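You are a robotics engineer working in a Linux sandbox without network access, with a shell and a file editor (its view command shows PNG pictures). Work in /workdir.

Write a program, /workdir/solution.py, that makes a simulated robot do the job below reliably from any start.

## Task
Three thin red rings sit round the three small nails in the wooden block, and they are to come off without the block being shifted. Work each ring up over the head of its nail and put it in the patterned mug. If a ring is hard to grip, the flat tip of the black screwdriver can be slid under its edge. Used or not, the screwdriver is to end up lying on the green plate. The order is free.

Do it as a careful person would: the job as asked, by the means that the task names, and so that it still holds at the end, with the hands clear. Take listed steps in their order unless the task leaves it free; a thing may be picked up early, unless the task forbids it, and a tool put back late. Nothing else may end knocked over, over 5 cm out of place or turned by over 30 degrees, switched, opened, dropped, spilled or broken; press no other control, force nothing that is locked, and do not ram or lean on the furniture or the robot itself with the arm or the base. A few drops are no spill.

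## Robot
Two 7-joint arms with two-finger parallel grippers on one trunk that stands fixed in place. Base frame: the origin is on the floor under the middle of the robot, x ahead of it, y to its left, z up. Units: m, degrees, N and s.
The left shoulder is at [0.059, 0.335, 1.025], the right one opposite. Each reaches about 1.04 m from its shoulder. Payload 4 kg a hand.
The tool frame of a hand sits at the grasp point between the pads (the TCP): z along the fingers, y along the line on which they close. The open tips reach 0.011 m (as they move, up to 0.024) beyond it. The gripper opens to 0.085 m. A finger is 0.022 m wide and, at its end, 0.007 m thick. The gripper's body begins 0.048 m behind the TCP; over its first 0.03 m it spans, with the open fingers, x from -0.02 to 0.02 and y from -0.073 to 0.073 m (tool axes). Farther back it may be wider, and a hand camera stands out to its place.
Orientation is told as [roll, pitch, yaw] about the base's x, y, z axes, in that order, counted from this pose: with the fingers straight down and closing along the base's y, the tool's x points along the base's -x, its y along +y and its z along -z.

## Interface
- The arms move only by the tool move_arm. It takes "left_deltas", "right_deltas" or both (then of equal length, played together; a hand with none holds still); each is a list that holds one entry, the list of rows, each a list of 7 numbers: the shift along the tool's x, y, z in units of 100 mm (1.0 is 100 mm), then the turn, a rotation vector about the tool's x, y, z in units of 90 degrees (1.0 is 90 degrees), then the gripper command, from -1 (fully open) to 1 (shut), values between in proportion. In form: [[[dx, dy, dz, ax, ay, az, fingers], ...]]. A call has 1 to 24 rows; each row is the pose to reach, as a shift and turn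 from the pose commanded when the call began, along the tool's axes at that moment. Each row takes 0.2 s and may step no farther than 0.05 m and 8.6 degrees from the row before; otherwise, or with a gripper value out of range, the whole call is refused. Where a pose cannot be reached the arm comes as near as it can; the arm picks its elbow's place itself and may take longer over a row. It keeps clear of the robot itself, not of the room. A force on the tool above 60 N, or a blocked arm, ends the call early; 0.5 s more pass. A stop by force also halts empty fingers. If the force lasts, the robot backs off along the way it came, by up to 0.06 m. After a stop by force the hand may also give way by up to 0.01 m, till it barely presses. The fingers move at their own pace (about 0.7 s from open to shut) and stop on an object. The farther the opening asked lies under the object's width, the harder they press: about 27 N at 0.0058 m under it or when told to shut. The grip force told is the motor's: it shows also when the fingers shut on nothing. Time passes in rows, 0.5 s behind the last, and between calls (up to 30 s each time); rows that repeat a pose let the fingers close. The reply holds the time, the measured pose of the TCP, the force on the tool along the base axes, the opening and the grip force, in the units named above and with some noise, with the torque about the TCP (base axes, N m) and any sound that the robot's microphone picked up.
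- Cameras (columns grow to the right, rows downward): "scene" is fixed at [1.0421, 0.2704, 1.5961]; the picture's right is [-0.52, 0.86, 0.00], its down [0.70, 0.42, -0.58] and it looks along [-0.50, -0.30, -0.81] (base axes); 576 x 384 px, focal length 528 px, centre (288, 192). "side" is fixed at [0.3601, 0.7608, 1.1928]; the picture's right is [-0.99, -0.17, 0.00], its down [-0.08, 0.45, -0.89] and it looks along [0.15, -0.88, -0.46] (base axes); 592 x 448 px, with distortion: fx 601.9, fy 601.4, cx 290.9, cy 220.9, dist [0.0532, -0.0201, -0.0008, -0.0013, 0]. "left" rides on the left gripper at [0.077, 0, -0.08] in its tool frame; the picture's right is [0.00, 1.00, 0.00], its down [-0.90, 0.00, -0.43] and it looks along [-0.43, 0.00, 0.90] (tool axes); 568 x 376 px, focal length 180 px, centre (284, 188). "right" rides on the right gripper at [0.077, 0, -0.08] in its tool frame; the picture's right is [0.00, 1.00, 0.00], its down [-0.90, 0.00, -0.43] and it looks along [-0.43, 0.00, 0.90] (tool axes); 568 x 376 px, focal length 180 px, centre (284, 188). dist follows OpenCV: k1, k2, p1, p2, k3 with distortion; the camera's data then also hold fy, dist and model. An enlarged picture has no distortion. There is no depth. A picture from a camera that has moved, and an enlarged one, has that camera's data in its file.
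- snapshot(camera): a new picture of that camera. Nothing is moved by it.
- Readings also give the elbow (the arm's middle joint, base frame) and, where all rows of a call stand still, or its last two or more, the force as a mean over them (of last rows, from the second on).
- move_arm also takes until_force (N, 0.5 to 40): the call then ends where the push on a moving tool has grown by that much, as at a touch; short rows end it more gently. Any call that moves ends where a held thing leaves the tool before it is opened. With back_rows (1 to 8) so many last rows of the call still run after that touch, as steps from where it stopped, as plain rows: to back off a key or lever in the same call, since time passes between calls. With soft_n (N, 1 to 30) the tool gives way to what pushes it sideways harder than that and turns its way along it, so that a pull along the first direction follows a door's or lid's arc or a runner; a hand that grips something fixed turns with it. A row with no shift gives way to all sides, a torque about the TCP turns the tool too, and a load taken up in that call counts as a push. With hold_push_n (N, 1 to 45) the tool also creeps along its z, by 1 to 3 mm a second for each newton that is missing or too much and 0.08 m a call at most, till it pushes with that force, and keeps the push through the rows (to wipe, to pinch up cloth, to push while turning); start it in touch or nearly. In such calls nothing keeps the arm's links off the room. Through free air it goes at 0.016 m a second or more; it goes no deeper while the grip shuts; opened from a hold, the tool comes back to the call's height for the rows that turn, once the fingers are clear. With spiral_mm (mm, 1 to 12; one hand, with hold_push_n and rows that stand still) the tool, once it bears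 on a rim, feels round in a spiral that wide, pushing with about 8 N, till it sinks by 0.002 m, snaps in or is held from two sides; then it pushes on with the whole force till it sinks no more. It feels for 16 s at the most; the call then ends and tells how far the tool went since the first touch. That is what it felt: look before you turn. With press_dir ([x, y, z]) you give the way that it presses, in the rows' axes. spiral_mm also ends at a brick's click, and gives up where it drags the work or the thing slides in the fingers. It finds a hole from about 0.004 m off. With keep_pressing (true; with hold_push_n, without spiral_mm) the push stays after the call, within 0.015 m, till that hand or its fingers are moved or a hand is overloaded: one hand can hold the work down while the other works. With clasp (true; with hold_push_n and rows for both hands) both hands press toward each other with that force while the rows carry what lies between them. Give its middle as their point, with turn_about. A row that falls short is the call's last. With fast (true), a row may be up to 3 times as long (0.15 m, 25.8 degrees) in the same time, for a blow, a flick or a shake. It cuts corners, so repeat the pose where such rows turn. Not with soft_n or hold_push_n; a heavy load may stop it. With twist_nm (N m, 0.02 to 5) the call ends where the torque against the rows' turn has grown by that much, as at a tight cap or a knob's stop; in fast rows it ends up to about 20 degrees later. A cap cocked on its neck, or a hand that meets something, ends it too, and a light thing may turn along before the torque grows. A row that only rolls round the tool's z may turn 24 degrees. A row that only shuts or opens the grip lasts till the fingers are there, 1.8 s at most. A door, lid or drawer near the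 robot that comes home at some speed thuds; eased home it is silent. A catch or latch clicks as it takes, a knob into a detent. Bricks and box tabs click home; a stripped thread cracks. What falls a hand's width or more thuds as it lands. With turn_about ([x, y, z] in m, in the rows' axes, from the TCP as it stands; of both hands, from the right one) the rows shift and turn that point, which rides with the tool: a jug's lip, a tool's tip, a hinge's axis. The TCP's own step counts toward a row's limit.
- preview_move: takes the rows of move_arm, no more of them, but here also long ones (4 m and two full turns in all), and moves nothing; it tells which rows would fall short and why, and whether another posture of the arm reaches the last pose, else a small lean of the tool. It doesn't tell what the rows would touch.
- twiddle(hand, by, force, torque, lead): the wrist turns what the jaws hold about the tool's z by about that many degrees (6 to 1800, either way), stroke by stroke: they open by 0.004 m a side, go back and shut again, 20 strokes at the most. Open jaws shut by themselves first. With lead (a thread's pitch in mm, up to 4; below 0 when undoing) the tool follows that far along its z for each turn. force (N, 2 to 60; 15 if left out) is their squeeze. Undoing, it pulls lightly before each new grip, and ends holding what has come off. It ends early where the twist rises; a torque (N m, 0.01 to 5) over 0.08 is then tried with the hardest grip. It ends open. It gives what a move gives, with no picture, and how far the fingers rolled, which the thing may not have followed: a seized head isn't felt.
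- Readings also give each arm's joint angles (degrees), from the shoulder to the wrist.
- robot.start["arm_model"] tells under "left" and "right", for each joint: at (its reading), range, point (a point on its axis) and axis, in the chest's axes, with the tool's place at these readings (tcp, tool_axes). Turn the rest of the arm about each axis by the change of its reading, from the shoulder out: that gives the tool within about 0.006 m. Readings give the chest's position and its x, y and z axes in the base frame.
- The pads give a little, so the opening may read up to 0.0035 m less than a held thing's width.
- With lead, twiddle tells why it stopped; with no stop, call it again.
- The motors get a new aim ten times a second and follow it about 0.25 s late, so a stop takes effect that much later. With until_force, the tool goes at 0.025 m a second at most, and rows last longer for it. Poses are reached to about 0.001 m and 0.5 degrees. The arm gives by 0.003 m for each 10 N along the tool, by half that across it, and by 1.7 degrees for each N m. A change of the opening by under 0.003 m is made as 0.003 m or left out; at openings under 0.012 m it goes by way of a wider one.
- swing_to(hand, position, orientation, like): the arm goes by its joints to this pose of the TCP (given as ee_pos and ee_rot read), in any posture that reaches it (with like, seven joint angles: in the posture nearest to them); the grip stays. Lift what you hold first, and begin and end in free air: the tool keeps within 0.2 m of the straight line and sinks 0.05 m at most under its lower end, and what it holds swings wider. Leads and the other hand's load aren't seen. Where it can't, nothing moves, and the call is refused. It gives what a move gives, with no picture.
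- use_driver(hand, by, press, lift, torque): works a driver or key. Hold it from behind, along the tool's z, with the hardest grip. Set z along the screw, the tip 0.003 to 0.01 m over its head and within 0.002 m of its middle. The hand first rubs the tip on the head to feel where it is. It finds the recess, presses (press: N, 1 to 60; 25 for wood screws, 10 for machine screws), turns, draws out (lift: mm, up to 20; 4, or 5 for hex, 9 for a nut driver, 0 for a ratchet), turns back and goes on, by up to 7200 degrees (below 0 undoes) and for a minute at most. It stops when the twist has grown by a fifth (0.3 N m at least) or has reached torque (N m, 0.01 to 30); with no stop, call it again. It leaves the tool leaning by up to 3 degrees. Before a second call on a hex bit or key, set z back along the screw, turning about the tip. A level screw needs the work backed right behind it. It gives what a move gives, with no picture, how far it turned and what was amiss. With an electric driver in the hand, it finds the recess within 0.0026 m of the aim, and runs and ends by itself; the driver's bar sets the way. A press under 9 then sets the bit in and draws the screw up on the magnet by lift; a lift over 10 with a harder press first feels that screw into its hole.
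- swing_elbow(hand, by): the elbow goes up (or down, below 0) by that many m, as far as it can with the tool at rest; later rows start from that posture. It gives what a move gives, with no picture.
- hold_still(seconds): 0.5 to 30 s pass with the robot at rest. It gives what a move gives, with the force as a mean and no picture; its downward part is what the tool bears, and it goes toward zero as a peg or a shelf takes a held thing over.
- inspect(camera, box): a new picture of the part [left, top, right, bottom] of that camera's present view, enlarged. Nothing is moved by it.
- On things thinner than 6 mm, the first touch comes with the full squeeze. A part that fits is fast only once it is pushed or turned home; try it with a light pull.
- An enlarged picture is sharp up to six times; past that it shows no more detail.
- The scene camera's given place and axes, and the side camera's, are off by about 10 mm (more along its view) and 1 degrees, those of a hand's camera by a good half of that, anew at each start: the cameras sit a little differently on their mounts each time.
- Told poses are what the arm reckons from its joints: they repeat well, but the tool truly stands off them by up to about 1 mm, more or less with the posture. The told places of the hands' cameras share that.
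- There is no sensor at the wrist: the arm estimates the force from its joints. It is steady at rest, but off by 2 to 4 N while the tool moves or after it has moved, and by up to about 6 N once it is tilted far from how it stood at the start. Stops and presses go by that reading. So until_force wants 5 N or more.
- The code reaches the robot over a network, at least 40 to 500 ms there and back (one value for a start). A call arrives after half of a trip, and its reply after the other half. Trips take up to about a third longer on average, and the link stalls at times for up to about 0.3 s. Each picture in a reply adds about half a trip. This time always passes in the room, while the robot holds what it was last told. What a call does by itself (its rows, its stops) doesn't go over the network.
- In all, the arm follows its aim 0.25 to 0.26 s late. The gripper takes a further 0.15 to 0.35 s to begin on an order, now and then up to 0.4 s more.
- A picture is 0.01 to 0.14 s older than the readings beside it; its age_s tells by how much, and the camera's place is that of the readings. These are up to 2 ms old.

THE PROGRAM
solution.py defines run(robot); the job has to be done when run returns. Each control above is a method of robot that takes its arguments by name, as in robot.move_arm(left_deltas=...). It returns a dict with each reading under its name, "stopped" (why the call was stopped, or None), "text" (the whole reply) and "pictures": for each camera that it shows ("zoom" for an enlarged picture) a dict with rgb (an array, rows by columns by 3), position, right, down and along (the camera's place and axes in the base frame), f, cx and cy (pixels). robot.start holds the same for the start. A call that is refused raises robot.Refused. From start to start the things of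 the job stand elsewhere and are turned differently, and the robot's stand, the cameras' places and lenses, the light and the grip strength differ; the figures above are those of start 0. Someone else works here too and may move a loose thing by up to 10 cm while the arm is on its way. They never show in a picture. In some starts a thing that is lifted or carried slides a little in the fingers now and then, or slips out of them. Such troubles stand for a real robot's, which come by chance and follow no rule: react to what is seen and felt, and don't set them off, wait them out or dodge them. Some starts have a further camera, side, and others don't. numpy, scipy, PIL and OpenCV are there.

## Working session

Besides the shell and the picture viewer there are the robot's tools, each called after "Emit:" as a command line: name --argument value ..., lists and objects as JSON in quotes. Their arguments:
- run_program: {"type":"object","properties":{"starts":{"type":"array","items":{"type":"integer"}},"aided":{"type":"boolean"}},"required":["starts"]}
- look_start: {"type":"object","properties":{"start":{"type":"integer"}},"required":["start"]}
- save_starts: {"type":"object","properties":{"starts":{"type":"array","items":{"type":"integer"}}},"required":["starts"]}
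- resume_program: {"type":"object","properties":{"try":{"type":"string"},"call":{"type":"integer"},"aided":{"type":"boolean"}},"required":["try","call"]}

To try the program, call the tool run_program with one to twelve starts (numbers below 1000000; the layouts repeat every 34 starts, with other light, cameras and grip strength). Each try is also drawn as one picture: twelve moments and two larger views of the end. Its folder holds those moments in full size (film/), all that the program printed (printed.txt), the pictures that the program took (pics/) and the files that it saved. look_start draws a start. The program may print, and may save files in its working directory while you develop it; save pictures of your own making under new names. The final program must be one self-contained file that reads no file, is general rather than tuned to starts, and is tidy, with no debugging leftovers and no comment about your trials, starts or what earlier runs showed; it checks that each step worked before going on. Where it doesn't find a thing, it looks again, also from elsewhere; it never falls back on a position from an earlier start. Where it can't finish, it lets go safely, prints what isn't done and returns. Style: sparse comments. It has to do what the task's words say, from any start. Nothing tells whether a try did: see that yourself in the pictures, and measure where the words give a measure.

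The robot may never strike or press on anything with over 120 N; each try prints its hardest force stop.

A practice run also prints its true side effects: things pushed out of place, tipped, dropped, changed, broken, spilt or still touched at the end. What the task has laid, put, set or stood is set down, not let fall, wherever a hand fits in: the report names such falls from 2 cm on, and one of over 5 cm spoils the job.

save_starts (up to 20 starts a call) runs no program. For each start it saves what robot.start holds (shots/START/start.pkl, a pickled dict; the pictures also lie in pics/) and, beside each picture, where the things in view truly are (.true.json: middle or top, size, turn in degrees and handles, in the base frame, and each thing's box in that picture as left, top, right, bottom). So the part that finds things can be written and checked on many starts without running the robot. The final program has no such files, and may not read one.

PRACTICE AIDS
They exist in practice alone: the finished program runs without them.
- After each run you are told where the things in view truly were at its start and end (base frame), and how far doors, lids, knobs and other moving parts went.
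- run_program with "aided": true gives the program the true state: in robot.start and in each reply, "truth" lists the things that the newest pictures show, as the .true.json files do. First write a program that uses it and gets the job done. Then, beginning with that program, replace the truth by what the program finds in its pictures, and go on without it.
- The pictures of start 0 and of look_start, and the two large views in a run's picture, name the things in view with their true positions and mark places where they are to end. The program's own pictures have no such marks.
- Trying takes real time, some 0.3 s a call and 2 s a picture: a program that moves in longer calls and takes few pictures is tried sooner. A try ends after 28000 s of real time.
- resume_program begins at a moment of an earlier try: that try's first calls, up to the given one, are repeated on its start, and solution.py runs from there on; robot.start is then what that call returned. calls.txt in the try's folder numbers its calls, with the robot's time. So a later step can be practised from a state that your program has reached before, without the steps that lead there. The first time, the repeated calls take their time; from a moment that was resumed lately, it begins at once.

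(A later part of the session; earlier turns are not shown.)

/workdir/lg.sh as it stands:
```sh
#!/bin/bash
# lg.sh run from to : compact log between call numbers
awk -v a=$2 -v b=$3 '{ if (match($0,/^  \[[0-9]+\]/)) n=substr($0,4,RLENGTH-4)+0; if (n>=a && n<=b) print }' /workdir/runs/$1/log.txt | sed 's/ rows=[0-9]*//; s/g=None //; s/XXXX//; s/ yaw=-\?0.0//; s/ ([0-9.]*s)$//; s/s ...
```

Emit:
run_program --starts '[62,63,64,65,66,68,69,106,80,101]' --aided true

```text
start 62: the program ran to its end; ended at 250 s after 199 calls; force stops 0; side effects: none; picture: runs/020_start62/film.png
truly, at the start (base frame, m): hose washer middle [0.481, 0.099, 0.749], turned -135.0 degrees; mug middle [0.678, 0.128, 0.698], turned -82.0 degrees; hose washer middle [0.537, 0.043, 0.749], turned -135.0 degrees; hose washer middle [0.594, -0.014, 0.749], turned -90.0 degrees; flat screwdriver middle [0.509, -0.085, 0.673], turned -45.0 degrees; plate middle [0.764, -0.141, 0.669], turned -135.0 degrees; first nail middle [0.481, 0.099, 0.761], slid to 0.0 (shut 0.0, open 0.022); second nail middle [0.537, 0.043, 0.761], slid to 0.0 (shut 0.0, open 0.022); third nail middle [0.594, -0.014, 0.761], slid to 0.0 (shut 0.0, open 0.022); blocking with nails middle [0.537, 0.043, 0.702], turned -135.0 degrees; kettle lid middle [0.799, 0.381, 0.873], turned to -0.0 degrees (shut 0.0, open 82.0); kettle switch middle [0.689, 0.375, 0.696], turned to 0.0 degrees (shut 0.0, open 14.0); kettle middle [0.786, 0.356, 0.772], turned -115.0 degrees
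truly, at the end (base frame, m): hose washer middle [0.676, 0.145, 0.673], turned -102.0 degrees; mug middle [0.678, 0.128, 0.698], turned -82.0 degrees; hose washer middle [0.675, 0.143, 0.669], turned -102.0 degrees; hose washer middle [0.676, 0.144, 0.666], turned -76.0 degrees; flat screwdriver middle [0.773, -0.151, 0.687], turned -44.0 degrees; plate middle [0.763, -0.145, 0.669], turned -132.0 degrees; first nail middle [0.501, 0.105, 0.761], slid to -0.0 (shut 0.0, open 0.022); second nail middle [0.573, 0.069, 0.761], slid to -0.0 (shut 0.0, open 0.022); kettle lid middle [0.798, 0.381, 0.873], turned to -0.0 degrees (shut 0.0, open 82.0)
truly, parts that move: first nail slides from 0 (shut) to 22 (open) mm: 0 at the start, 0 to 0 on the way, -0 at the end; second nail slides from 0 (shut) to 22 (open) mm: 0 at the start, 0 to 0 on the way, -0 at the end; third nail slides from 0 (shut) to 22 (open) mm: 0 at the start, 0 to 0 on the way, 0 at the end; kettle lid turns from 0 (shut) to 82 (open) degrees: -0 at the start, -0 to -0 on the way, -0 at the end; kettle switch turns from 0 (shut) to 14 (open) degrees: 0 at the start, 0 to 0 on the way, 0 at the end
[34] MOVED t=37.8 flat screwdriver [0.509, -0.085, 0.673] -45.0 -> [0.472, -0.04, 0.673] -45.0
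[37] MOVED t=42.7 flat screwdriver [0.472, -0.04, 0.673] -45.0 -> [0.468, -0.043, 0.673] -46.0
[40] MOVED t=49.5 blocking with nails [0.537, 0.043, 0.702] -135.0 -> [0.573, 0.069, 0.702] -116.0
[46] MOVED t=57.9 flat screwdriver [0.733, -0.109, 0.687] -42.0 -> [0.729, -0.113, 0.687] -42.0
[52] Setback: the screwdriver does not lie well on the plate.

start 63: the program ran to its end; ended at 204 s after 155 calls; force stops 0; side effects: none; picture: runs/020_start63/film.png
truly, at the start (base frame, m): hose washer middle [0.481, 0.028, 0.749], turned -135.0 degrees; mug middle [0.538, 0.239, 0.698], turned -25.0 degrees; hose washer middle [0.537, -0.028, 0.749], turned -135.0 degrees; hose washer middle [0.594, -0.085, 0.749], turned -90.0 degrees; flat screwdriver middle [0.509, -0.155, 0.673], turned -45.0 degrees; plate middle [0.764, -0.212, 0.669], turned -135.0 degrees; first nail middle [0.481, 0.028, 0.761], slid to 0.0 (shut 0.0, open 0.022); second nail middle [0.537, -0.028, 0.761], slid to 0.0 (shut 0.0, open 0.022); third nail middle [0.594, -0.085, 0.761], slid to 0.0 (shut 0.0, open 0.022); blocking with nails middle [0.537, -0.028, 0.702], turned -135.0 degrees; kettle lid middle [0.799, 0.31, 0.873], turned to -0.0 degrees (shut 0.0, open 82.0); kettle switch middle [0.689, 0.304, 0.696], turned to 0.0 degrees (shut 0.0, open 14.0); kettle middle [0.786, 0.285, 0.772], turned -115.0 degrees; plywood board middle [0.764, 0.057, 0.649], turned -135.0 degrees; kettle base middle [0.8, 0.313, 0.669], turned -115.0 degrees
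truly, at the end (base frame, m): hose washer middle [0.534, 0.256, 0.666], turned -152.0 degrees; mug middle [0.537, 0.239, 0.698], turned -24.0 degrees; hose washer middle [0.52, 0.244, 0.668], turned -124.0 degrees; hose washer middle [0.521, 0.247, 0.672], turned -60.0 degrees; flat screwdriver middle [0.765, -0.218, 0.688], turned -45.0 degrees; plate middle [0.765, -0.212, 0.669], turned -136.0 degrees; takeout box middle [0.254, 0.622, 0.76], turned -45.0 degrees; first nail middle [0.481, 0.029, 0.761], slid to -0.0 (shut 0.0, open 0.022); third nail middle [0.594, -0.084, 0.761], slid to 0.0 (shut 0.0, open 0.022); second nail middle [0.537, -0.028, 0.761], slid to 0.0 (shut 0.0, open 0.022); kettle lid middle [0.799, 0.31, 0.873], turned to -0.0 degrees (shut 0.0, open 82.0)
truly, parts that move: first nail slides from 0 (shut) to 22 (open) mm: 0 at the start, 0 to 0 on the way, -0 at the end; second nail slides from 0 (shut) to 22 (open) mm: 0 at the start, 0 to 0 on the way, 0 at the end; third nail slides from 0 (shut) to 22 (open) mm: 0 at the start, 0 to 0 on the way, 0 at the end; kettle lid turns from 0 (shut) to 82 (open) degrees: -0 at the start, -0 to -0 on the way, -0 at the end; kettle switch turns from 0 (shut) to 14 (open) degrees: 0 at the start, 0 to 0 on the way, 0 at the end; microwave time dial turns from 0 (shut) to 330 (open) degrees: -0 at the start, -0 to -0 on the way, -0 at the end

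start 64: the program ran to its end; ended at 218 s after 157 calls; force stops 0; side effects: none; picture: runs/020_start64/film.png
truly, at the start (base frame, m): hose washer middle [0.481, 0.17, 0.749], turned -135.0 degrees; mug middle [0.68, 0.126, 0.698], turned -46.0 degrees; hose washer middle [0.537, 0.113, 0.749], turned -135.0 degrees; hose washer middle [0.594, 0.057, 0.749], turned -90.0 degrees; flat screwdriver middle [0.458, 0.017, 0.673], turned 143.0 degrees; plate middle [0.791, -0.133, 0.669], turned 136.0 degrees; first nail middle [0.481, 0.17, 0.761], slid to 0.0 (shut 0.0, open 0.022); second nail middle [0.537, 0.113, 0.761], slid to 0.0 (shut 0.0, open 0.022); third nail middle [0.594, 0.057, 0.761], slid to 0.0 (shut 0.0, open 0.022); blocking with nails middle [0.537, 0.113, 0.702], turned -135.0 degrees; kettle lid middle [0.798, 0.451, 0.873], turned to -0.0 degrees (shut 0.0, open 82.0); kettle switch middle [0.689, 0.445, 0.696], turned to 0.0 degrees (shut 0.0, open 14.0)
truly, at the end (base frame, m): hose washer middle [0.67, 0.138, 0.673], turned -127.0 degrees; mug middle [0.68, 0.127, 0.698], turned -47.0 degrees; hose washer middle [0.669, 0.139, 0.669], turned -132.0 degrees; hose washer middle [0.668, 0.137, 0.666], turned -81.0 degrees; flat screwdriver middle [0.797, -0.132, 0.688], turned 59.0 degrees; plate middle [0.791, -0.132, 0.669], turned 135.0 degrees; first nail middle [0.481, 0.169, 0.761], slid to -0.0 (shut 0.0, open 0.022); second nail middle [0.537, 0.113, 0.761], slid to -0.0 (shut 0.0, open 0.022); blocking with nails middle [0.537, 0.113, 0.702], turned -135.0 degrees; third nail middle [0.594, 0.056, 0.761], slid to 0.0 (shut 0.0, open 0.022)
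truly, parts that move: first nail slides from 0 (shut) to 22 (open) mm: 0 at the start, 0 to 0 on the way, -0 at the end; second nail slides from 0 (shut) to 22 (open) mm: 0 at the start, 0 to 0 on the way, -0 at the end; third nail slides from 0 (shut) to 22 (open) mm: 0 at the start, 0 to 0 on the way, 0 at the end; kettle lid turns from 0 (shut) to 82 (open) degrees: -0 at the start, -0 to -0 on the way, -0 at the end; kettle switch turns from 0 (shut) to 14 (open) degrees: 0 at the start, 0 to 0 on the way, 0 at the end; microwave time dial turns from 0 (shut) to 330 (open) degrees: -0 at the start, -0 to -0 on the way, -0 at the end

start 65: the program ran to its end; ended at 223 s after 185 calls; force stops 0; side effects: none; picture: runs/020_start65/film.png
truly, at the start (base frame, m): hose washer middle [0.481, 0.17, 0.749], turned -135.0 degrees; mug middle [0.633, 0.172, 0.698], turned -63.0 degrees; hose washer middle [0.537, 0.113, 0.749], turned -135.0 degrees; hose washer middle [0.594, 0.057, 0.749], turned -90.0 degrees; flat screwdriver middle [0.464, 0.027, 0.673], turned -57.0 degrees; plate middle [0.763, -0.097, 0.669], turned 159.0 degrees; first nail middle [0.481, 0.17, 0.761], slid to 0.0 (shut 0.0, open 0.022); second nail middle [0.537, 0.113, 0.761], slid to 0.0 (shut 0.0, open 0.022); third nail middle [0.594, 0.057, 0.761], slid to 0.0 (shut 0.0, open 0.022); blocking with nails middle [0.537, 0.113, 0.702], turned -135.0 degrees; kettle lid middle [0.798, 0.451, 0.873], turned to -0.0 degrees (shut 0.0, open 82.0); kettle switch middle [0.689, 0.445, 0.696], turned to 0.0 degrees (shut 0.0, open 14.0); kettle middle [0.786, 0.426, 0.772], turned -115.0 degrees
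truly, at the end (base frame, m): hose washer middle [0.625, 0.186, 0.673], turned -134.0 degrees; mug middle [0.633, 0.172, 0.698], turned -63.0 degrees; hose washer middle [0.625, 0.187, 0.666], turned -133.0 degrees; hose washer middle [0.626, 0.187, 0.669], turned -78.0 degrees; flat screwdriver middle [0.776, -0.103, 0.687], turned -13.0 degrees; plate middle [0.764, -0.095, 0.669], turned 158.0 degrees; first nail middle [0.48, 0.17, 0.761], slid to 0.0 (shut 0.0, open 0.022); second nail middle [0.537, 0.114, 0.761], slid to 0.0 (shut 0.0, open 0.022); blocking with nails middle [0.537, 0.114, 0.702], turned -135.0 degrees; third nail middle [0.594, 0.057, 0.761], slid to -0.0 (shut 0.0, open 0.022)
truly, parts that move: first nail slides from 0 (shut) to 22 (open) mm: 0 at the start, 0 to 0 on the way, 0 at the end; second nail slides from 0 (shut) to 22 (open) mm: 0 at the start, 0 to 0 on the way, 0 at the end; third nail slides from 0 (shut) to 22 (open) mm: 0 at the start, 0 to 0 on the way, -0 at the end; kettle lid turns from 0 (shut) to 82 (open) degrees: -0 at the start, -0 to -0 on the way, -0 at the end; kettle switch turns from 0 (shut) to 14 (open) degrees: 0 at the start, 0 to 0 on the way, 0 at the end; microwave time dial turns from 0 (shut) to 330 (open) degrees: -0 at the start, -0 to -0 on the way, -0 at the end
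[38] MOVED t=39.8 flat screwdriver [0.464, 0.027, 0.673] -57.0 -> [0.53, -0.033, 0.673] -57.0
[41] Setback: the handle is not between the fingers.
[74] MOVED t=89.7 flat screwdriver [0.778, -0.098, 0.689] -13.0 -> [0.776, -0.103, 0.687] -13.0

start 66: the program ran to its end; ended at 216 s after 158 calls; force stops 0; side effects: none; picture: runs/020_start66/film.png
truly, at the start (base frame, m): hose washer middle [0.516, 0.064, 0.749], turned -135.0 degrees; mug middle [0.718, 0.048, 0.698], turned 105.0 degrees; hose washer middle [0.573, 0.007, 0.749], turned -135.0 degrees; hose washer middle [0.629, -0.049, 0.749], turned -90.0 degrees; flat screwdriver middle [0.517, -0.104, 0.673], turned -31.0 degrees; plate middle [0.815, -0.201, 0.669], turned -36.0 degrees; first nail middle [0.516, 0.064, 0.761], slid to 0.0 (shut 0.0, open 0.022); second nail middle [0.573, 0.007, 0.761], slid to 0.0 (shut 0.0, open 0.022); blocking with nails middle [0.573, 0.007, 0.702], turned -135.0 degrees; third nail middle [0.629, -0.049, 0.761], slid to 0.0 (shut 0.0, open 0.022); kettle lid middle [0.834, 0.345, 0.873], turned to -0.0 degrees (shut 0.0, open 82.0); kettle switch middle [0.724, 0.339, 0.696], turned to 0.0 degrees (shut 0.0, open 14.0); kettle middle [0.822, 0.32, 0.772], turned -115.0 degrees; plywood board middle [0.799, 0.092, 0.649], turned -135.0 degrees
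truly, at the end (base frame, m): hose washer middle [0.724, 0.034, 0.673], turned -116.0 degrees; mug middle [0.719, 0.048, 0.698], turned 105.0 degrees; hose washer middle [0.724, 0.033, 0.669], turned -115.0 degrees; hose washer middle [0.723, 0.034, 0.666], turned -96.0 degrees; flat screwdriver middle [0.82, -0.205, 0.688], turned -30.0 degrees; plate middle [0.814, -0.2, 0.669], turned -37.0 degrees; first nail middle [0.516, 0.064, 0.761], slid to 0.0 (shut 0.0, open 0.022); takeout box middle [0.29, 0.658, 0.76], turned -45.0 degrees
truly, parts that move: first nail slides from 0 (shut) to 22 (open) mm: 0 at the start, 0 to 0 on the way, 0 at the end; second nail slides from 0 (shut) to 22 (open) mm: 0 at the start, 0 to 0 on the way, 0 at the end; third nail slides from 0 (shut) to 22 (open) mm: 0 at the start, 0 to 0 on the way, -0 at the end; kettle lid turns from 0 (shut) to 82 (open) degrees: -0 at the start, -0 to -0 on the way, -0 at the end; kettle switch turns from 0 (shut) to 14 (open) degrees: 0 at the start, 0 to 0 on the way, 0 at the end; microwave time dial turns from 0 (shut) to 330 (open) degrees: -0 at the start, -0 to -0 on the way, -0 at the end

start 68: the program ran to its end; ended at 224 s after 156 calls; force stops 0; side effects: none; picture: runs/020_start68/film.png
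truly, at the start (base frame, m): hose washer middle [0.516, 0.134, 0.749], turned -135.0 degrees; mug middle [0.578, 0.236, 0.698], turned -143.0 degrees; hose washer middle [0.573, 0.078, 0.749], turned -135.0 degrees; hose washer middle [0.629, 0.021, 0.749], turned -90.0 degrees; flat screwdriver middle [0.476, 0.033, 0.673], turned -37.0 degrees; plate middle [0.765, -0.185, 0.669], turned 171.0 degrees; first nail middle [0.516, 0.134, 0.761], slid to 0.0 (shut 0.0, open 0.022); third nail middle [0.629, 0.021, 0.761], slid to 0.0 (shut 0.0, open 0.022); second nail middle [0.573, 0.078, 0.761], slid to 0.0 (shut 0.0, open 0.022); kettle lid middle [0.834, 0.416, 0.873], turned to -0.0 degrees (shut 0.0, open 82.0); kettle switch middle [0.724, 0.41, 0.696], turned to 0.0 degrees (shut 0.0, open 14.0); blocking with nails middle [0.573, 0.078, 0.702], turned -135.0 degrees; kettle middle [0.822, 0.391, 0.772], turned -115.0 degrees
truly, at the end (base frame, m): hose washer middle [0.591, 0.245, 0.666], turned -166.0 degrees; mug middle [0.578, 0.237, 0.698], turned -143.0 degrees; hose washer middle [0.588, 0.23, 0.668], turned 54.0 degrees; hose washer middle [0.591, 0.25, 0.672], turned -75.0 degrees; flat screwdriver middle [0.78, -0.191, 0.687], turned -14.0 degrees; plate middle [0.766, -0.186, 0.669], turned 171.0 degrees; first nail middle [0.516, 0.135, 0.761], slid to 0.0 (shut 0.0, open 0.022); second nail middle [0.573, 0.078, 0.761], slid to 0.0 (shut 0.0, open 0.022)
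truly, parts that move: first nail slides from 0 (shut) to 22 (open) mm: 0 at the start, 0 to 0 on the way, 0 at the end; third nail slides from 0 (shut) to 22 (open) mm: 0 at the start, 0 to 0 on the way, -0 at the end; second nail slides from 0 (shut) to 22 (open) mm: 0 at the start, 0 to 0 on the way, 0 at the end; kettle lid turns from 0 (shut) to 82 (open) degrees: -0 at the start, -0 to -0 on the way, -0 at the end; kettle switch turns from 0 (shut) to 14 (open) degrees: 0 at the start, 0 to 0 on the way, 0 at the end; microwave time dial turns from 0 (shut) to 330 (open) degrees: -0 at the start, -0 to -0 on the way, -0 at the end

start 69: the program ran to its end; ended at 217 s after 159 calls; force stops 0; side effects: none; picture: runs/020_start69/film.png
truly, at the start (base frame, m): hose washer middle [0.516, 0.064, 0.749], turned -135.0 degrees; mug middle [0.736, 0.08, 0.698], turned 12.0 degrees; hose washer middle [0.573, 0.007, 0.749], turned -135.0 degrees; hose washer middle [0.629, -0.049, 0.749], turned -90.0 degrees; flat screwdriver middle [0.419, -0.028, 0.673], turned -27.0 degrees; plate middle [0.806, -0.229, 0.669], turned 143.0 degrees; first nail middle [0.516, 0.064, 0.761], slid to 0.0 (shut 0.0, open 0.022); second nail middle [0.573, 0.007, 0.761], slid to 0.0 (shut 0.0, open 0.022); third nail middle [0.629, -0.049, 0.761], slid to 0.0 (shut 0.0, open 0.022); blocking with nails middle [0.573, 0.007, 0.702], turned -135.0 degrees; kettle lid middle [0.834, 0.345, 0.873], turned to -0.0 degrees (shut 0.0, open 82.0); kettle switch middle [0.724, 0.339, 0.696], turned to 0.0 degrees (shut 0.0, open 14.0); kettle middle [0.822, 0.32, 0.772], turned -115.0 degrees
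truly, at the end (base frame, m): hose washer middle [0.721, 0.076, 0.673], turned -123.0 degrees; mug middle [0.735, 0.079, 0.698], turned 12.0 degrees; hose washer middle [0.72, 0.077, 0.669], turned -124.0 degrees; hose washer middle [0.72, 0.076, 0.666], turned -144.0 degrees; flat screwdriver middle [0.82, -0.23, 0.687], turned -1.0 degrees; plate middle [0.807, -0.229, 0.669], turned 142.0 degrees; first nail middle [0.516, 0.064, 0.761], slid to 0.0 (shut 0.0, open 0.022); takeout box middle [0.29, 0.658, 0.76], turned -45.0 degrees
truly, parts that move: first nail slides from 0 (shut) to 22 (open) mm: 0 at the start, 0 to 0 on the way, 0 at the end; second nail slides from 0 (shut) to 22 (open) mm: 0 at the start, 0 to 0 on the way, 0 at the end; third nail slides from 0 (shut) to 22 (open) mm: 0 at the start, 0 to 0 on the way, -0 at the end; kettle lid turns from 0 (shut) to 82 (open) degrees: -0 at the start, -0 to -0 on the way, -0 at the end; kettle switch turns from 0 (shut) to 14 (open) degrees: 0 at the start, 0 to 0 on the way, 0 at the end; microwave time dial turns from 0 (shut) to 330 (open) degrees: -0 at the start, -0 to -0 on the way, -0 at the end

start 106: the program ran to its end; ended at 420 s after 671 calls; force stops 0; side effects: none; picture: runs/020_start106/film.png
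truly, at the start (base frame, m): hose washer middle [0.36, -0.27, 0.749], turned 180.0 degrees; mug middle [0.715, -0.492, 0.698], turned -20.0 degrees; hose washer middle [0.36, -0.35, 0.749], turned 180.0 degrees; hose washer middle [0.36, -0.43, 0.749], turned -135.0 degrees; flat screwdriver middle [0.241, -0.368, 0.673], turned -102.0 degrees; plate middle [0.367, -0.672, 0.669], turned -84.0 degrees; kettle cord middle [0.638, -0.689, 0.787]; third nail middle [0.36, -0.43, 0.761], slid to 0.0 (shut 0.0, open 0.022); kettle plug middle [0.56, -0.801, 1.16], turned 180.0 degrees; first nail middle [0.36, -0.27, 0.761], slid to 0.0 (shut 0.0, open 0.022); kettle lid middle [0.784, -0.296, 0.873], turned to -0.0 degrees (shut 0.0, open 82.0); kettle switch middle [0.702, -0.222, 0.696], turned to 0.0 degrees (shut 0.0, open 14.0); second nail middle [0.36, -0.35, 0.761], slid to 0.0 (shut 0.0, open 0.022); plywood board middle [0.58, -0.45, 0.649], turned 180.0 degrees; blocking with nails middle [0.36, -0.35, 0.702], turned 180.0 degrees; kettle middle [0.757, -0.305, 0.772], turned -160.0 degrees
truly, at the end (base frame, m): hose washer middle [0.36, -0.27, 0.749], turned 180.0 degrees; mug middle [0.715, -0.492, 0.698], turned -20.0 degrees; hose washer middle [0.36, -0.35, 0.749], turned 180.0 degrees; hose washer middle [0.36, -0.43, 0.749], turned -135.0 degrees; flat screwdriver middle [0.241, -0.368, 0.673], turned -102.0 degrees; plate middle [0.367, -0.672, 0.669], turned -84.0 degrees; second nail middle [0.36, -0.35, 0.761], slid to 0.0 (shut 0.0, open 0.022); first nail middle [0.36, -0.27, 0.761], slid to 0.0 (shut 0.0, open 0.022); third nail middle [0.36, -0.43, 0.761], slid to 0.0 (shut 0.0, open 0.022); blocking with nails middle [0.36, -0.35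, 0.702], turned 180.0 degrees; takeout box middle [0.62, 0.31, 0.76], turned -90.0 degrees; kettle lid middle [0.784, -0.296, 0.873], turned to -0.0 degrees (shut 0.0, open 82.0)
truly, parts that move: third nail slides from 0 (shut) to 22 (open) mm: 0 at the start, 0 to 0 on the way, 0 at the end; first nail slides from 0 (shut) to 22 (open) mm: 0 at the start, 0 to 0 on the way, 0 at the end; kettle lid turns from 0 (shut) to 82 (open) degrees: -0 at the start, -0 to -0 on the way, -0 at the end; kettle switch turns from 0 (shut) to 14 (open) degrees: 0 at the start, 0 to 0 on the way, 0 at the end; second nail slides from 0 (shut) to 22 (open) mm: 0 at the start, 0 to 0 on the way, 0 at the end; microwave time dial turns from 0 (shut) to 330 (open) degrees: -0 at the start, -0 to -0 on the way, -0 at the end
[25] Setback: the right arm has no clear way.
[34] Setback: the right arm has no clear way.
[43] Setback: the right arm has no clear way.
[52] Setback: the right arm has no clear way.
[61] Setback: the right arm has no clear way.
[71] Setback: the right arm has no clear way.
[80] Setback: the left arm fell short.
[119] Setback: the left arm fell short.
[122] Setback: the left arm fell short.
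[161] Setback: the left arm fell short.
[164] Setback: the left arm fell short.
[203] Setback: the left arm fell short.
[206] Setback: the left arm fell short.
[245] Setback: the left arm fell short.
[248] Setback: the left arm fell short.
[287] Setback: the left arm fell short.
[290] Setback: the left arm fell short.
[329] Setback: the left arm fell short.
[332] Setback: the left arm fell short.
[371] Setback: the left arm fell short.
[374] Setback: the left arm fell short.
[413] Setback: the left arm fell short.
[416] Setback: the left arm fell short.
[455] Setback: the left arm fell short.
[458] Setback: the left arm fell short.
[497] Setback: the left arm fell short.
[500] Setback: the left arm fell short.
[539] Setback: the left arm fell short.
[542] Setback: the left arm fell short.
[581] Setback: the left arm fell short.
[584] Setback: the left arm fell short.
[623] Setback: the left arm fell short.
[626] Setback: the left arm fell short.
[665] Setback: the left arm fell short.
[668] Setback: the left arm fell short.
[671] Not done: only 0 of the three rings were put in the mug.
[671] Not done: the screwdriver is not known to lie on the plate.

start 80: the program ran to its end; ended at 230 s after 161 calls; force stops 0; side effects: none; picture: runs/020_start80/film.png
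truly, at the start (base frame, m): hose washer middle [0.516, 0.134, 0.749], turned -135.0 degrees; mug middle [0.64, 0.203, 0.698], turned 99.0 degrees; hose washer middle [0.573, 0.078, 0.749], turned -135.0 degrees; hose washer middle [0.629, 0.021, 0.749], turned -90.0 degrees; flat screwdriver middle [0.501, 0.033, 0.673], turned 134.0 degrees; plate middle [0.799, -0.106, 0.669], turned -135.0 degrees; first nail middle [0.516, 0.134, 0.761], slid to 0.0 (shut 0.0, open 0.022); second nail middle [0.573, 0.078, 0.761], slid to 0.0 (shut 0.0, open 0.022); blocking with nails middle [0.573, 0.078, 0.702], turned -135.0 degrees; third nail middle [0.629, 0.021, 0.761], slid to 0.0 (shut 0.0, open 0.022); kettle lid middle [0.834, 0.416, 0.873], turned to -0.0 degrees (shut 0.0, open 82.0); kettle switch middle [0.724, 0.41, 0.696], turned to 0.0 degrees (shut 0.0, open 14.0); kettle middle [0.822, 0.391, 0.772], turned -115.0 degrees; plywood board middle [0.799, 0.163, 0.649], turned -135.0 degrees
truly, at the end (base frame, m): hose washer middle [0.641, 0.188, 0.669], turned -117.0 degrees; mug middle [0.64, 0.203, 0.698], turned 99.0 degrees; hose washer middle [0.644, 0.188, 0.666], turned -136.0 degrees; hose washer middle [0.628, 0.181, 0.671], turned -122.0 degrees; flat screwdriver middle [0.802, -0.1, 0.688], turned 60.0 degrees; plate middle [0.8, -0.106, 0.669], turned -134.0 degrees; first nail middle [0.516, 0.135, 0.761], slid to -0.0 (shut 0.0, open 0.022); second nail middle [0.573, 0.078, 0.761], slid to 0.0 (shut 0.0, open 0.022)
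truly, parts that move: first nail slides from 0 (shut) to 22 (open) mm: 0 at the start, 0 to 0 on the way, -0 at the end; second nail slides from 0 (shut) to 22 (open) mm: 0 at the start, 0 to 0 on the way, 0 at the end; third nail slides from 0 (shut) to 22 (open) mm: 0 at the start, 0 to 0 on the way, -0 at the end; kettle lid turns from 0 (shut) to 82 (open) degrees: -0 at the start, -0 to -0 on the way, -0 at the end; kettle switch turns from 0 (shut) to 14 (open) degrees: 0 at the start, 0 to 0 on the way, 0 at the end; microwave time dial turns from 0 (shut) to 330 (open) degrees: -0 at the start, -0 to -0 on the way, -0 at the end

start 101: the program ran to its end; ended at 213 s after 155 calls; force stops 0; side effects: none; picture: runs/020_start101/film.png
truly, at the start (base frame, m): hose washer middle [0.445, 0.134, 0.749], turned -135.0 degrees; mug middle [0.677, 0.128, 0.698], turned 14.0 degrees; hose washer middle [0.502, 0.078, 0.749], turned -135.0 degrees; hose washer middle [0.559, 0.021, 0.749], turned -90.0 degrees; flat screwdriver middle [0.46, -0.003, 0.673], turned 131.0 degrees; plate middle [0.716, -0.17, 0.669], turned -12.0 degrees; third nail middle [0.559, 0.021, 0.761], slid to 0.0 (shut 0.0, open 0.022); first nail middle [0.445, 0.134, 0.761], slid to 0.0 (shut 0.0, open 0.022); second nail middle [0.502, 0.078, 0.761], slid to 0.0 (shut 0.0, open 0.022); kettle lid middle [0.763, 0.416, 0.873], turned to -0.0 degrees (shut 0.0, open 82.0); blocking with nails middle [0.502, 0.078, 0.702], turned -135.0 degrees; kettle switch middle [0.653, 0.41, 0.696], turned to 0.0 degrees (shut 0.0, open 14.0); kettle middle [0.751, 0.391, 0.772], turned -115.0 degrees
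truly, at the end (base frame, m): hose washer middle [0.662, 0.126, 0.673], turned -125.0 degrees; mug middle [0.677, 0.128, 0.698], turned 14.0 degrees; hose washer middle [0.662, 0.124, 0.669], turned -125.0 degrees; hose washer middle [0.663, 0.125, 0.666], turned -94.0 degrees; flat screwdriver middle [0.717, -0.175, 0.688], turned -90.0 degrees; plate middle [0.716, -0.17, 0.669], turned -12.0 degrees; first nail middle [0.445, 0.135, 0.761], slid to 0.0 (shut 0.0, open 0.022); second nail middle [0.502, 0.078, 0.761], slid to -0.0 (shut 0.0, open 0.022); kettle lid middle [0.763, 0.416, 0.873], turned to -0.0 degrees (shut 0.0, open 82.0); blocking with nails middle [0.502, 0.078, 0.702], turned -135.0 degrees; kettle switch middle [0.653, 0.41, 0.696], turned to 0.0 degrees (shut 0.0, open 14.0)
truly, parts that move: third nail slides from 0 (shut) to 22 (open) mm: 0 at the start, 0 to 0 on the way, 0 at the end; first nail slides from 0 (shut) to 22 (open) mm: 0 at the start, 0 to 0 on the way, 0 at the end; second nail slides from 0 (shut) to 22 (open) mm: 0 at the start, 0 to 0 on the way, -0 at the end; kettle lid turns from 0 (shut) to 82 (open) degrees: -0 at the start, -0 to -0 on the way, -0 at the end; kettle switch turns from 0 (shut) to 14 (open) degrees: 0 at the start, 0 to 0 on the way, 0 at the end; microwave time dial turns from 0 (shut) to 330 (open) degrees: -0 at the start, -0 to -0 on the way, -0 at the end
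```

```bash
cd /workdir && ./lg.sh 020_start62 22 56 230
```

```text
  [22] find_plate s=0.13 -> [ 0.7602 -0.1375  0.6807] gr=-0.8 sup=0.47 ERR [-3.8  3.5]
pick_driver []
  [23] find_mug s=0.02 -> None
  [24] find_mug s=0.13 -> None
  [25] t=24.3 r p=[0.4276, -0.0742, 0.9293] r=[-0.3, -0.2, -140.0] F=[0.5, 0.0, -1.0] w=0.0464 f=0.1 j7=0.0
  driver_plan: [ 0.4642 -0.042   0.687 ] stance [136.   4.   4.]
  [27] t=27.9 r p=[0.4535, -0.0529, 0.8253] r=[-6.3, 0.0, 135.6] F=[0.9, 0.0, 0.4] w=0.0464 f=0.0 j7=-68.5
  [28] find_block s=0.02 -> None
  [29] find_block s=0.13 -> None
  [30] find_driver s=0.02 -> [ 0.4651 -0.0411  0.6745] yaw=-47.0 gr=0.0 sup=0.64 ERR [-1.5  1.5]
  [31] find_driver s=0.13 -> [ 0.4661 -0.0421  0.6745] yaw=-45.5 gr=0.0 sup=0.69 ERR [-0.5  0.5]
  driver_plan: [ 0.4641 -0.042   0.687 ] stance [133.   4.   4.]
  [33] t=32.6 r p=[0.4532, -0.0515, 0.826] r=[-5.7, -0.2, 132.9] F=[1.3, -0.4, 0.7] w=0.0464 f=0.0 j7=-71.1
MOVED t=37.8 flat screwdriver [0.509, -0.085, 0.673] -45.0 -> [0.472, -0.04, 0.673] -45.0
  [34] t=37.8 r g=8 p=[0.463, -0.044, 0.7146] r=[-6.1, 0.0, 133.0] F=[0.3, -0.9, 1.3] w=0.0464 f=0.0 j7=-68.0
  [35] t=39.3 r g=8 p=[0.4639, -0.0428, 0.6946] r=[-6.2, 0.0, 133.0] F=[1.4, -0.3, 1.5] w=0.0464 f=0.1 j7=-67.6
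  [36] t=40.9 r g=6 p=[0.464, -0.0421, 0.6862] r=[-5.9, 0.4, 133.1] F=[1.3, -0.9, 1.2] w=0.046 f=0.0 j7=-67.9
MOVED t=42.7 flat screwdriver [0.472, -0.04, 0.673] -45.0 -> [0.468, -0.043, 0.673] -46.0
  [37] t=42.7 r p=[0.4637, -0.0419, 0.6874] r=[-5.6, 0.2, 133.1] F=[1.1, -1.1, 5.8] w=0.0279 f=27.7 j7=-67.8
  [38] t=44.6 r p=[0.4605, -0.0438, 0.7262] r=[-5.6, 0.3, 133.1] F=[0.6, 0.3, -2.7] w=0.0279 f=28.0 j7=-68.5
lay_driver []
  plate_plan: [ 0.7266 -0.1028  0.7147] stance [135.   0.  -0.]
MOVED t=49.5 blocking with nails [0.537, 0.043, 0.702] -135.0 -> [0.573, 0.069, 0.702] -116.0
  [40] t=49.5 r p=[0.7264, -0.1042, 0.7403] r=[-0.2, 0.1, 135.4] F=[-1.9, -1.8, -1.9] w=0.0279 f=28.0 j7=-60.4
  [41] find_plate s=0.02 -> [ 0.7641 -0.1407  0.6807] gr=-2.0 sup=0.60 ERR [0.1 0.3]
  [42] find_plate s=0.13 -> [ 0.7641 -0.1408  0.6807] gr=-2.2 sup=0.62 ERR [0.1 0.2]
  plate_plan: [ 0.7299 -0.1065  0.7147] stance [135.   0.  -0.]
  [44] t=53.1 r g=6 p=[0.7305, -0.1054, 0.7145] r=[0.1, 0.0, 134.6] F=[0.1, 0.7, -1.1] w=0.0279 f=27.7 j7=-61.1
  [45] t=56.2 r g=5 p=[0.7298, -0.1065, 0.7027] r=[-0.1, 0.5, 135.1] F=[2.0, 0.0, 1.1] w=0.0275 f=28.1 j7=-60.6 STOP  10 : touch
MOVED t=57.9 flat screwdriver [0.733, -0.109, 0.687] -42.0 -> [0.729, -0.113, 0.687] -42.0
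  [46] t=57.9 r p=[0.7298, -0.1065, 0.7027] r=[-0.1, 0.5, 135.1] F=[2.3, 0.1, -0.1] w=0.0455 f=0.1 j7=-60.6
  [47] t=60.0 r p=[0.7294, -0.1053, 0.8261] r=[-0.2, 0.6, 135.1] F=[-0.7, -0.3, -1.5] w=0.0455 f=0.1 j7=-61.1
locate ['screwdriver']
  vantage: [ 0.6878 -0.0914  0.9287] stance [160.   0.   0.]
  [49] t=61.9 r p=[0.6878, -0.0919, 0.9279] r=[0.0, -0.2, 160.0] F=[0.5, 1.1, -0.9] w=0.0455 f=0.1 j7=-39.1
  [50] find_driver s=0.02 -> None
  [51] find_driver s=0.13 -> [ 0.6771 -0.0678  0.6805] yaw=-40.0 gr=0.0 sup=0.82 ERR [-7.3  5.1]
  [52] find_plate s=0.02 -> [ 0.7634 -0.1403  0.6807] gr=-1.0 sup=0.97 ERR [0.4 1.7]
Setback: the screwdriver does not lie well on the plate.
recover []
  [53] t=66.0 r p=[0.6879, -0.0919, 0.9283] r=[0.0, -0.2, 159.8] F=[1.3, 0.8, -1.0] w=0.0455 f=0.1 j7=-39.3
locate ['screwdriver']
  vantage: [ 0.6348 -0.0524  0.9287] stance [160.   0.   0.]
  [55] t=67.5 r p=[0.6351, -0.0524, 0.9292] r=[0.0, 0.0, 160.2] F=[0.9, -0.7, -0.2] w=0.0455 f=0.1 j7=-43.6
  [56] find_driver s=0.02 -> [ 0.6841 -0.0728  0.6962] yaw=-40.0 gr=0.0 sup=0.80 ERR [-0.3  0.1]
```

```bash
cd /workdir && ./lg.sh 020_start106 0 125 230
```

```text
  rest_plan: [0.3932 0.3341 1.0572] stance [40.  0.  0.]
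  [5] t=9.2 l p=[0.3929, 0.3343, 1.0566] r=[-0.2, 0.1, 39.9] F=[-0.7, -0.3, 0.4] w=0.0852 f=0.0 j7=141.7
calibrate []
  vantage: [ 0.3908 -0.3236  0.9422] stance [40.  0.  0.]
  [7] t=12.4 r p=[0.3901, -0.3236, 0.9426] r=[0.0, 0.0, 40.0] F=[0.4, -0.1, -1.2] w=0.0852 f=0.0 j7=-135.0
  vantage: [ 0.3772 -0.3545  0.8725] stance [40.  8. 16.]
  [10] t=15.4 r p=[0.3781, -0.3548, 0.8719] r=[7.5, -16.4, 39.0] F=[1.7, -0.2, -1.4] w=0.0852 f=0.0 j7=-91.5
  vantage: [ 0.3343 -0.3093  0.8725] stance [100.   8.   0.]
  [13] t=19.5 r p=[0.3341, -0.3086, 0.8726] r=[-7.8, 1.5, 99.8] F=[0.6, 0.0, -1.1] w=0.0852 f=0.0 j7=-88.1
  vantage: [ 0.3126 -0.3381  0.8725] stance [-180.    0.   -8.]
  [16] t=24.2 r p=[0.3128, -0.3382, 0.8726] r=[7.9, 0.1, -179.9] F=[0.3, -0.1, -1.2] w=0.0852 f=0.1 j7=-23.4
  mount 12 [-0.2 -3.7 13.1] [-0.12  0.36  0.07] rings [[0.359, -0.2703, 0.7494], [0.359, -0.3504, 0.7494], [0.3591, -0.4304, 0.7494]] miss 0.15
  mount 12 [-0.3 -3.7 13.1] [-0.12  0.38  0.07] rings [[0.359, -0.2703, 0.7495], [0.359, -0.3504, 0.7495], [0.3591, -0.4304, 0.7495]] miss 0.14
locate ['screwdriver']
  vantage: [ 0.322  -0.2839  0.9287] stance [-160.    0.    0.]
  [19] t=28.0 r p=[0.3216, -0.2838, 0.9296] r=[0.1, 0.1, -160.0] F=[-0.4, 1.1, -0.7] w=0.0852 f=0.1 j7=7.6
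  [20] find_driver s=0.02 -> None
  [21] find_driver s=0.13 -> [ 0.2573 -0.3155  0.6745] yaw=-104.0 gr=0.0 sup=0.60 ERR [ 3.8 -6.2]
  [22] find_plate s=0.02 -> [ 0.367  -0.667   0.6807] gr=-0.8 sup=1.00 ERR [-0.  5.]
pick_driver []
  [23] find_mug s=0.02 -> None
  [24] find_mug s=0.13 -> None
  [25] t=35.7 r p=[0.3217, -0.2839, 0.9292] r=[0.0, 0.0, -160.1] F=[0.3, 0.7, -0.3] w=0.046 f=0.1 j7=7.7
Setback: the right arm has no clear way.
recover []
  [26] t=37.6 r p=[0.3217, -0.2839, 0.9292] r=[0.0, 0.0, -160.1] F=[0.4, 0.7, -0.3] w=0.046 f=0.1 j7=7.7
locate ['screwdriver']
  vantage: [ 0.2348 -0.3545  0.9287] stance [-120.    0.    0.]
  [28] t=40.4 r p=[0.2347, -0.354, 0.9283] r=[0.1, 0.1, -119.8] F=[1.3, 0.6, -0.7] w=0.0464 f=0.1 j7=71.1
  [29] find_driver s=0.02 -> [ 0.2523 -0.3085  0.6745] yaw=-102.5 gr=0.0 sup=0.72 ERR [-1.2  0.8]
  [30] find_plate s=0.02 -> [ 0.3641 -0.6674  0.6807] gr=-0.7 sup=0.63 ERR [-2.9  4.6]
  [31] find_plate s=0.13 -> [ 0.3639 -0.6672  0.6807] gr=-0.3 sup=0.63 ERR [-3.1  4.8]
pick_driver []
  [32] find_mug s=0.02 -> None
  [33] find_mug s=0.13 -> None
  [34] t=45.8 r p=[0.235, -0.3539, 0.9285] r=[0.0, 0.0, -120.0] F=[1.5, 0.4, -1.4] w=0.0464 f=0.1 j7=70.7
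Setback: the right arm has no clear way.
recover []
  [35] t=47.6 r p=[0.235, -0.3539, 0.9285] r=[0.0, 0.0, -120.0] F=[1.5, 0.4, -1.4] w=0.0464 f=0.0 j7=70.7
locate ['screwdriver']
  vantage: [ 0.2445 -0.3529  0.9287] stance [-100.    0.    0.]
  [37] t=49.8 r p=[0.2449, -0.3537, 0.9285] r=[0.0, -0.1, -100.1] F=[1.4, -0.9, -1.8] w=0.0464 f=0.0 j7=88.9
  [38] find_driver s=0.02 -> [ 0.2523 -0.3085  0.6745] yaw=-102.5 gr=0.0 sup=0.73 ERR [-1.2  0.8]
  [39] find_plate s=0.02 -> [ 0.3647 -0.6668  0.6807] gr=-1.2 sup=0.58 ERR [-2.3  5.2]
  [40] find_plate s=0.13 -> [ 0.3645 -0.6664  0.6807] gr=-1.0 sup=0.58 ERR [-2.5  5.6]
pick_driver []
  [41] find_mug s=0.02 -> None
  [42] find_mug s=0.13 -> None
  [43] t=55.2 r p=[0.2445, -0.3538, 0.9284] r=[0.0, -0.1, -100.0] F=[1.3, -0.6, -1.5] w=0.0464 f=0.1 j7=89.0
Setback: the right arm has no clear way.
recover []
  [44] t=57.2 r p=[0.2445, -0.3538, 0.9285] r=[0.0, -0.1, -100.0] F=[1.3, -0.6, -1.5] w=0.0464 f=0.1 j7=89.0
locate ['screwdriver']
  vantage: [ 0.2445 -0.3529  0.9287] stance [-100.    0.    0.]
  [46] t=59.0 r p=[0.244, -0.3528, 0.9286] r=[0.0, -0.1, -100.0] F=[1.1, -0.5, -1.3] w=0.0464 f=0.1 j7=88.8
  [47] find_driver s=0.02 -> [ 0.2523 -0.3085  0.6745] yaw=-102.5 gr=0.0 sup=0.71 ERR [-1.2  0.8]
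  [48] find_plate s=0.02 -> [ 0.3647 -0.6669  0.6807] gr=-1.2 sup=0.58 ERR [-2.3  5.1]
  [49] find_plate s=0.13 -> [ 0.3644 -0.6665  0.6807] gr=-0.8 sup=0.58 ERR [-2.6  5.5]
pick_driver []
  [50] find_mug s=0.02 -> None
  [51] find_mug s=0.13 -> None
  [52] t=64.5 r p=[0.2441, -0.3529, 0.9287] r=[0.0, -0.1, -100.0] F=[1.1, -0.5, -1.3] w=0.0464 f=0.2 j7=88.8
Setback: the right arm has no clear way.
recover []
  [53] t=66.3 r p=[0.2441, -0.3529, 0.9287] r=[0.0, -0.1, -100.0] F=[1.1, -0.5, -1.3] w=0.0464 f=0.0 j7=88.8
locate ['screwdriver']
  vantage: [ 0.2445 -0.3529  0.9287] stance [-100.    0.    0.]
  [55] t=68.1 r p=[0.245, -0.3523, 0.9283] r=[0.0, -0.1, -100.0] F=[1.3, -0.4, -1.4] w=0.0464 f=0.1 j7=88.6
  [56] find_driver s=0.02 -> [ 0.2523 -0.3095  0.6745] yaw=-102.5 gr=0.0 sup=0.71 ERR [-1.2 -0.2]
  [57] find_plate s=0.02 -> [ 0.3644 -0.6666  0.6807] gr=-1.3 sup=0.57 ERR [-2.6  5.4]
  [58] find_plate s=0.13 -> [ 0.3641 -0.666   0.6807] gr=-1.1 sup=0.57 ERR [-2.9  6. ]
pick_driver []
  [59] find_mug s=0.02 -> None
  [60] find_mug s=0.13 -> None
  [61] t=73.6 r p=[0.2449, -0.3523, 0.9283] r=[0.0, -0.1, -100.0] F=[1.3, -0.6, -1.3] w=0.0464 f=0.0 j7=88.6
Setback: the right arm has no clear way.
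recover []
  [62] t=75.4 r p=[0.2449, -0.3523, 0.9283] r=[0.0, -0.1, -100.0] F=[1.3, -0.4, -1.4] w=0.0464 f=0.1 j7=88.6
locate ['screwdriver']
  vantage: [ 0.2445 -0.3539  0.9287] stance [-100.    0.    0.]
  [64] t=77.2 r p=[0.2443, -0.3538, 0.9284] r=[0.0, -0.1, -100.1] F=[1.9, 0.6, -0.7] w=0.0464 f=0.1 j7=89.0
  [65] find_driver s=0.02 -> [ 0.2523 -0.3085  0.6745] yaw=-102.5 gr=0.0 sup=0.70 ERR [-1.2  0.8]
  [66] find_driver s=0.13 -> [ 0.2523 -0.3085  0.6745] yaw=-102.5 gr=0.0 sup=0.67 ERR [-1.2  0.8]
  [67] find_plate s=0.02 -> [ 0.3646 -0.6665  0.6807] gr=-1.3 sup=0.58 ERR [-2.4  5.5]
  [68] find_plate s=0.13 -> [ 0.3644 -0.666   0.6807] gr=-1.0 sup=0.58 ERR [-2.6  6. ]
pick_driver []
  [69] find_mug s=0.02 -> None
  [70] find_mug s=0.13 -> None
  [71] t=84.5 r p=[0.2444, -0.3537, 0.9285] r=[0.0, -0.1, -100.0] F=[1.9, 0.6, -0.7] w=0.0464 f=0.1 j7=89.0
Setback: the right arm has no clear way.
recover []
  [72] t=86.3 r p=[0.2444, -0.3537, 0.9285] r=[0.0, -0.1, -100.0] F=[1.9, 0.5, -0.7] w=0.0464 f=0.1 j7=89.0
  rest_plan: [ 0.3893 -0.3354  1.0437] stance [-100.    0.    0.]
  [74] t=88.5 r p=[0.3892, -0.3365, 1.0441] r=[0.0, 0.3, -100.1] F=[-0.5, 1.1, -0.7] w=0.0464 f=0.1 j7=80.8
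calibrate []
  [75] preview 'left hand would fall short: row 20, 21, 22 (row 20: the arm would meet the other arm; short by 0.013 m and 0.0 degrees; no clear posture reaches the last pose from here; it does with the tool turned by [-11.0, -10.
  vantage: [ 0.3512 -0.2802  0.9287] stance [100.   0.  -8.]
  [80] t=96.6 l p=[0.3573, -0.2703, 0.9325] r=[1.0, 11.6, 100.8] F=[-11.2, 29.9, -5.8] w=0.0852 f=0.1 j7=4.4
Setback: the left arm fell short.
recover []
  [81] t=98.0 l p=[0.3584, -0.2698, 0.9333] r=[0.5, 11.5, 100.5] F=[-10.6, 30.4, -6.9] w=0.0852 f=0.1 j7=4.5
calibrate []
  [82] preview 'left hand would fall short: row 1 (row 1: the arm would meet the other arm; short by 0.013 m and 4.0 degrees; no clear posture reaches the last pose from here; it does with the tool turned by [3.0, -15.0, 1.0] degr
  vantage: [ 0.351  -0.136   0.9287] stance [100.   0.   0.]
  [119] t=115.1 l p=[0.346, -0.1459, 0.9315] r=[0.9, -3.8, 99.5] F=[-1.5, -0.4, -0.6] w=0.0852 f=0.1 j7=6.8
Setback: the left arm fell short.
recover []
  [120] t=116.5 l p=[0.3464, -0.1461, 0.9312] r=[0.9, -4.0, 99.5] F=[-1.2, -1.0, -0.8] w=0.0852 f=0.1 j7=6.9
calibrate []
  vantage: [ 0.3512 -0.2802  0.9287] stance [100.   0.  -8.]
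  [122] t=118.9 l p=[0.3546, -0.2691, 0.9225] r=[1.7, 11.3, 100.7] F=[-2.6, 29.7, -5.5] w=0.0852 f=0.1 j7=3.7
Setback: the left arm fell short.
recover []
  [123] t=120.9 l p=[0.3594, -0.2677, 0.929] r=[2.1, 11.9, 101.8] F=[-1.3, 27.9, -5.3] w=0.0852 f=0.1 j7=3.4
calibrate []
  [124] preview 'left hand would fall short: row 1 (row 1: the arm would meet the other arm; short by 0.013 m and 4.0 degrees; no clear posture reaches the last pose from here; it does with the tool turned by [2.0, -15.0, 1.0] deg
```

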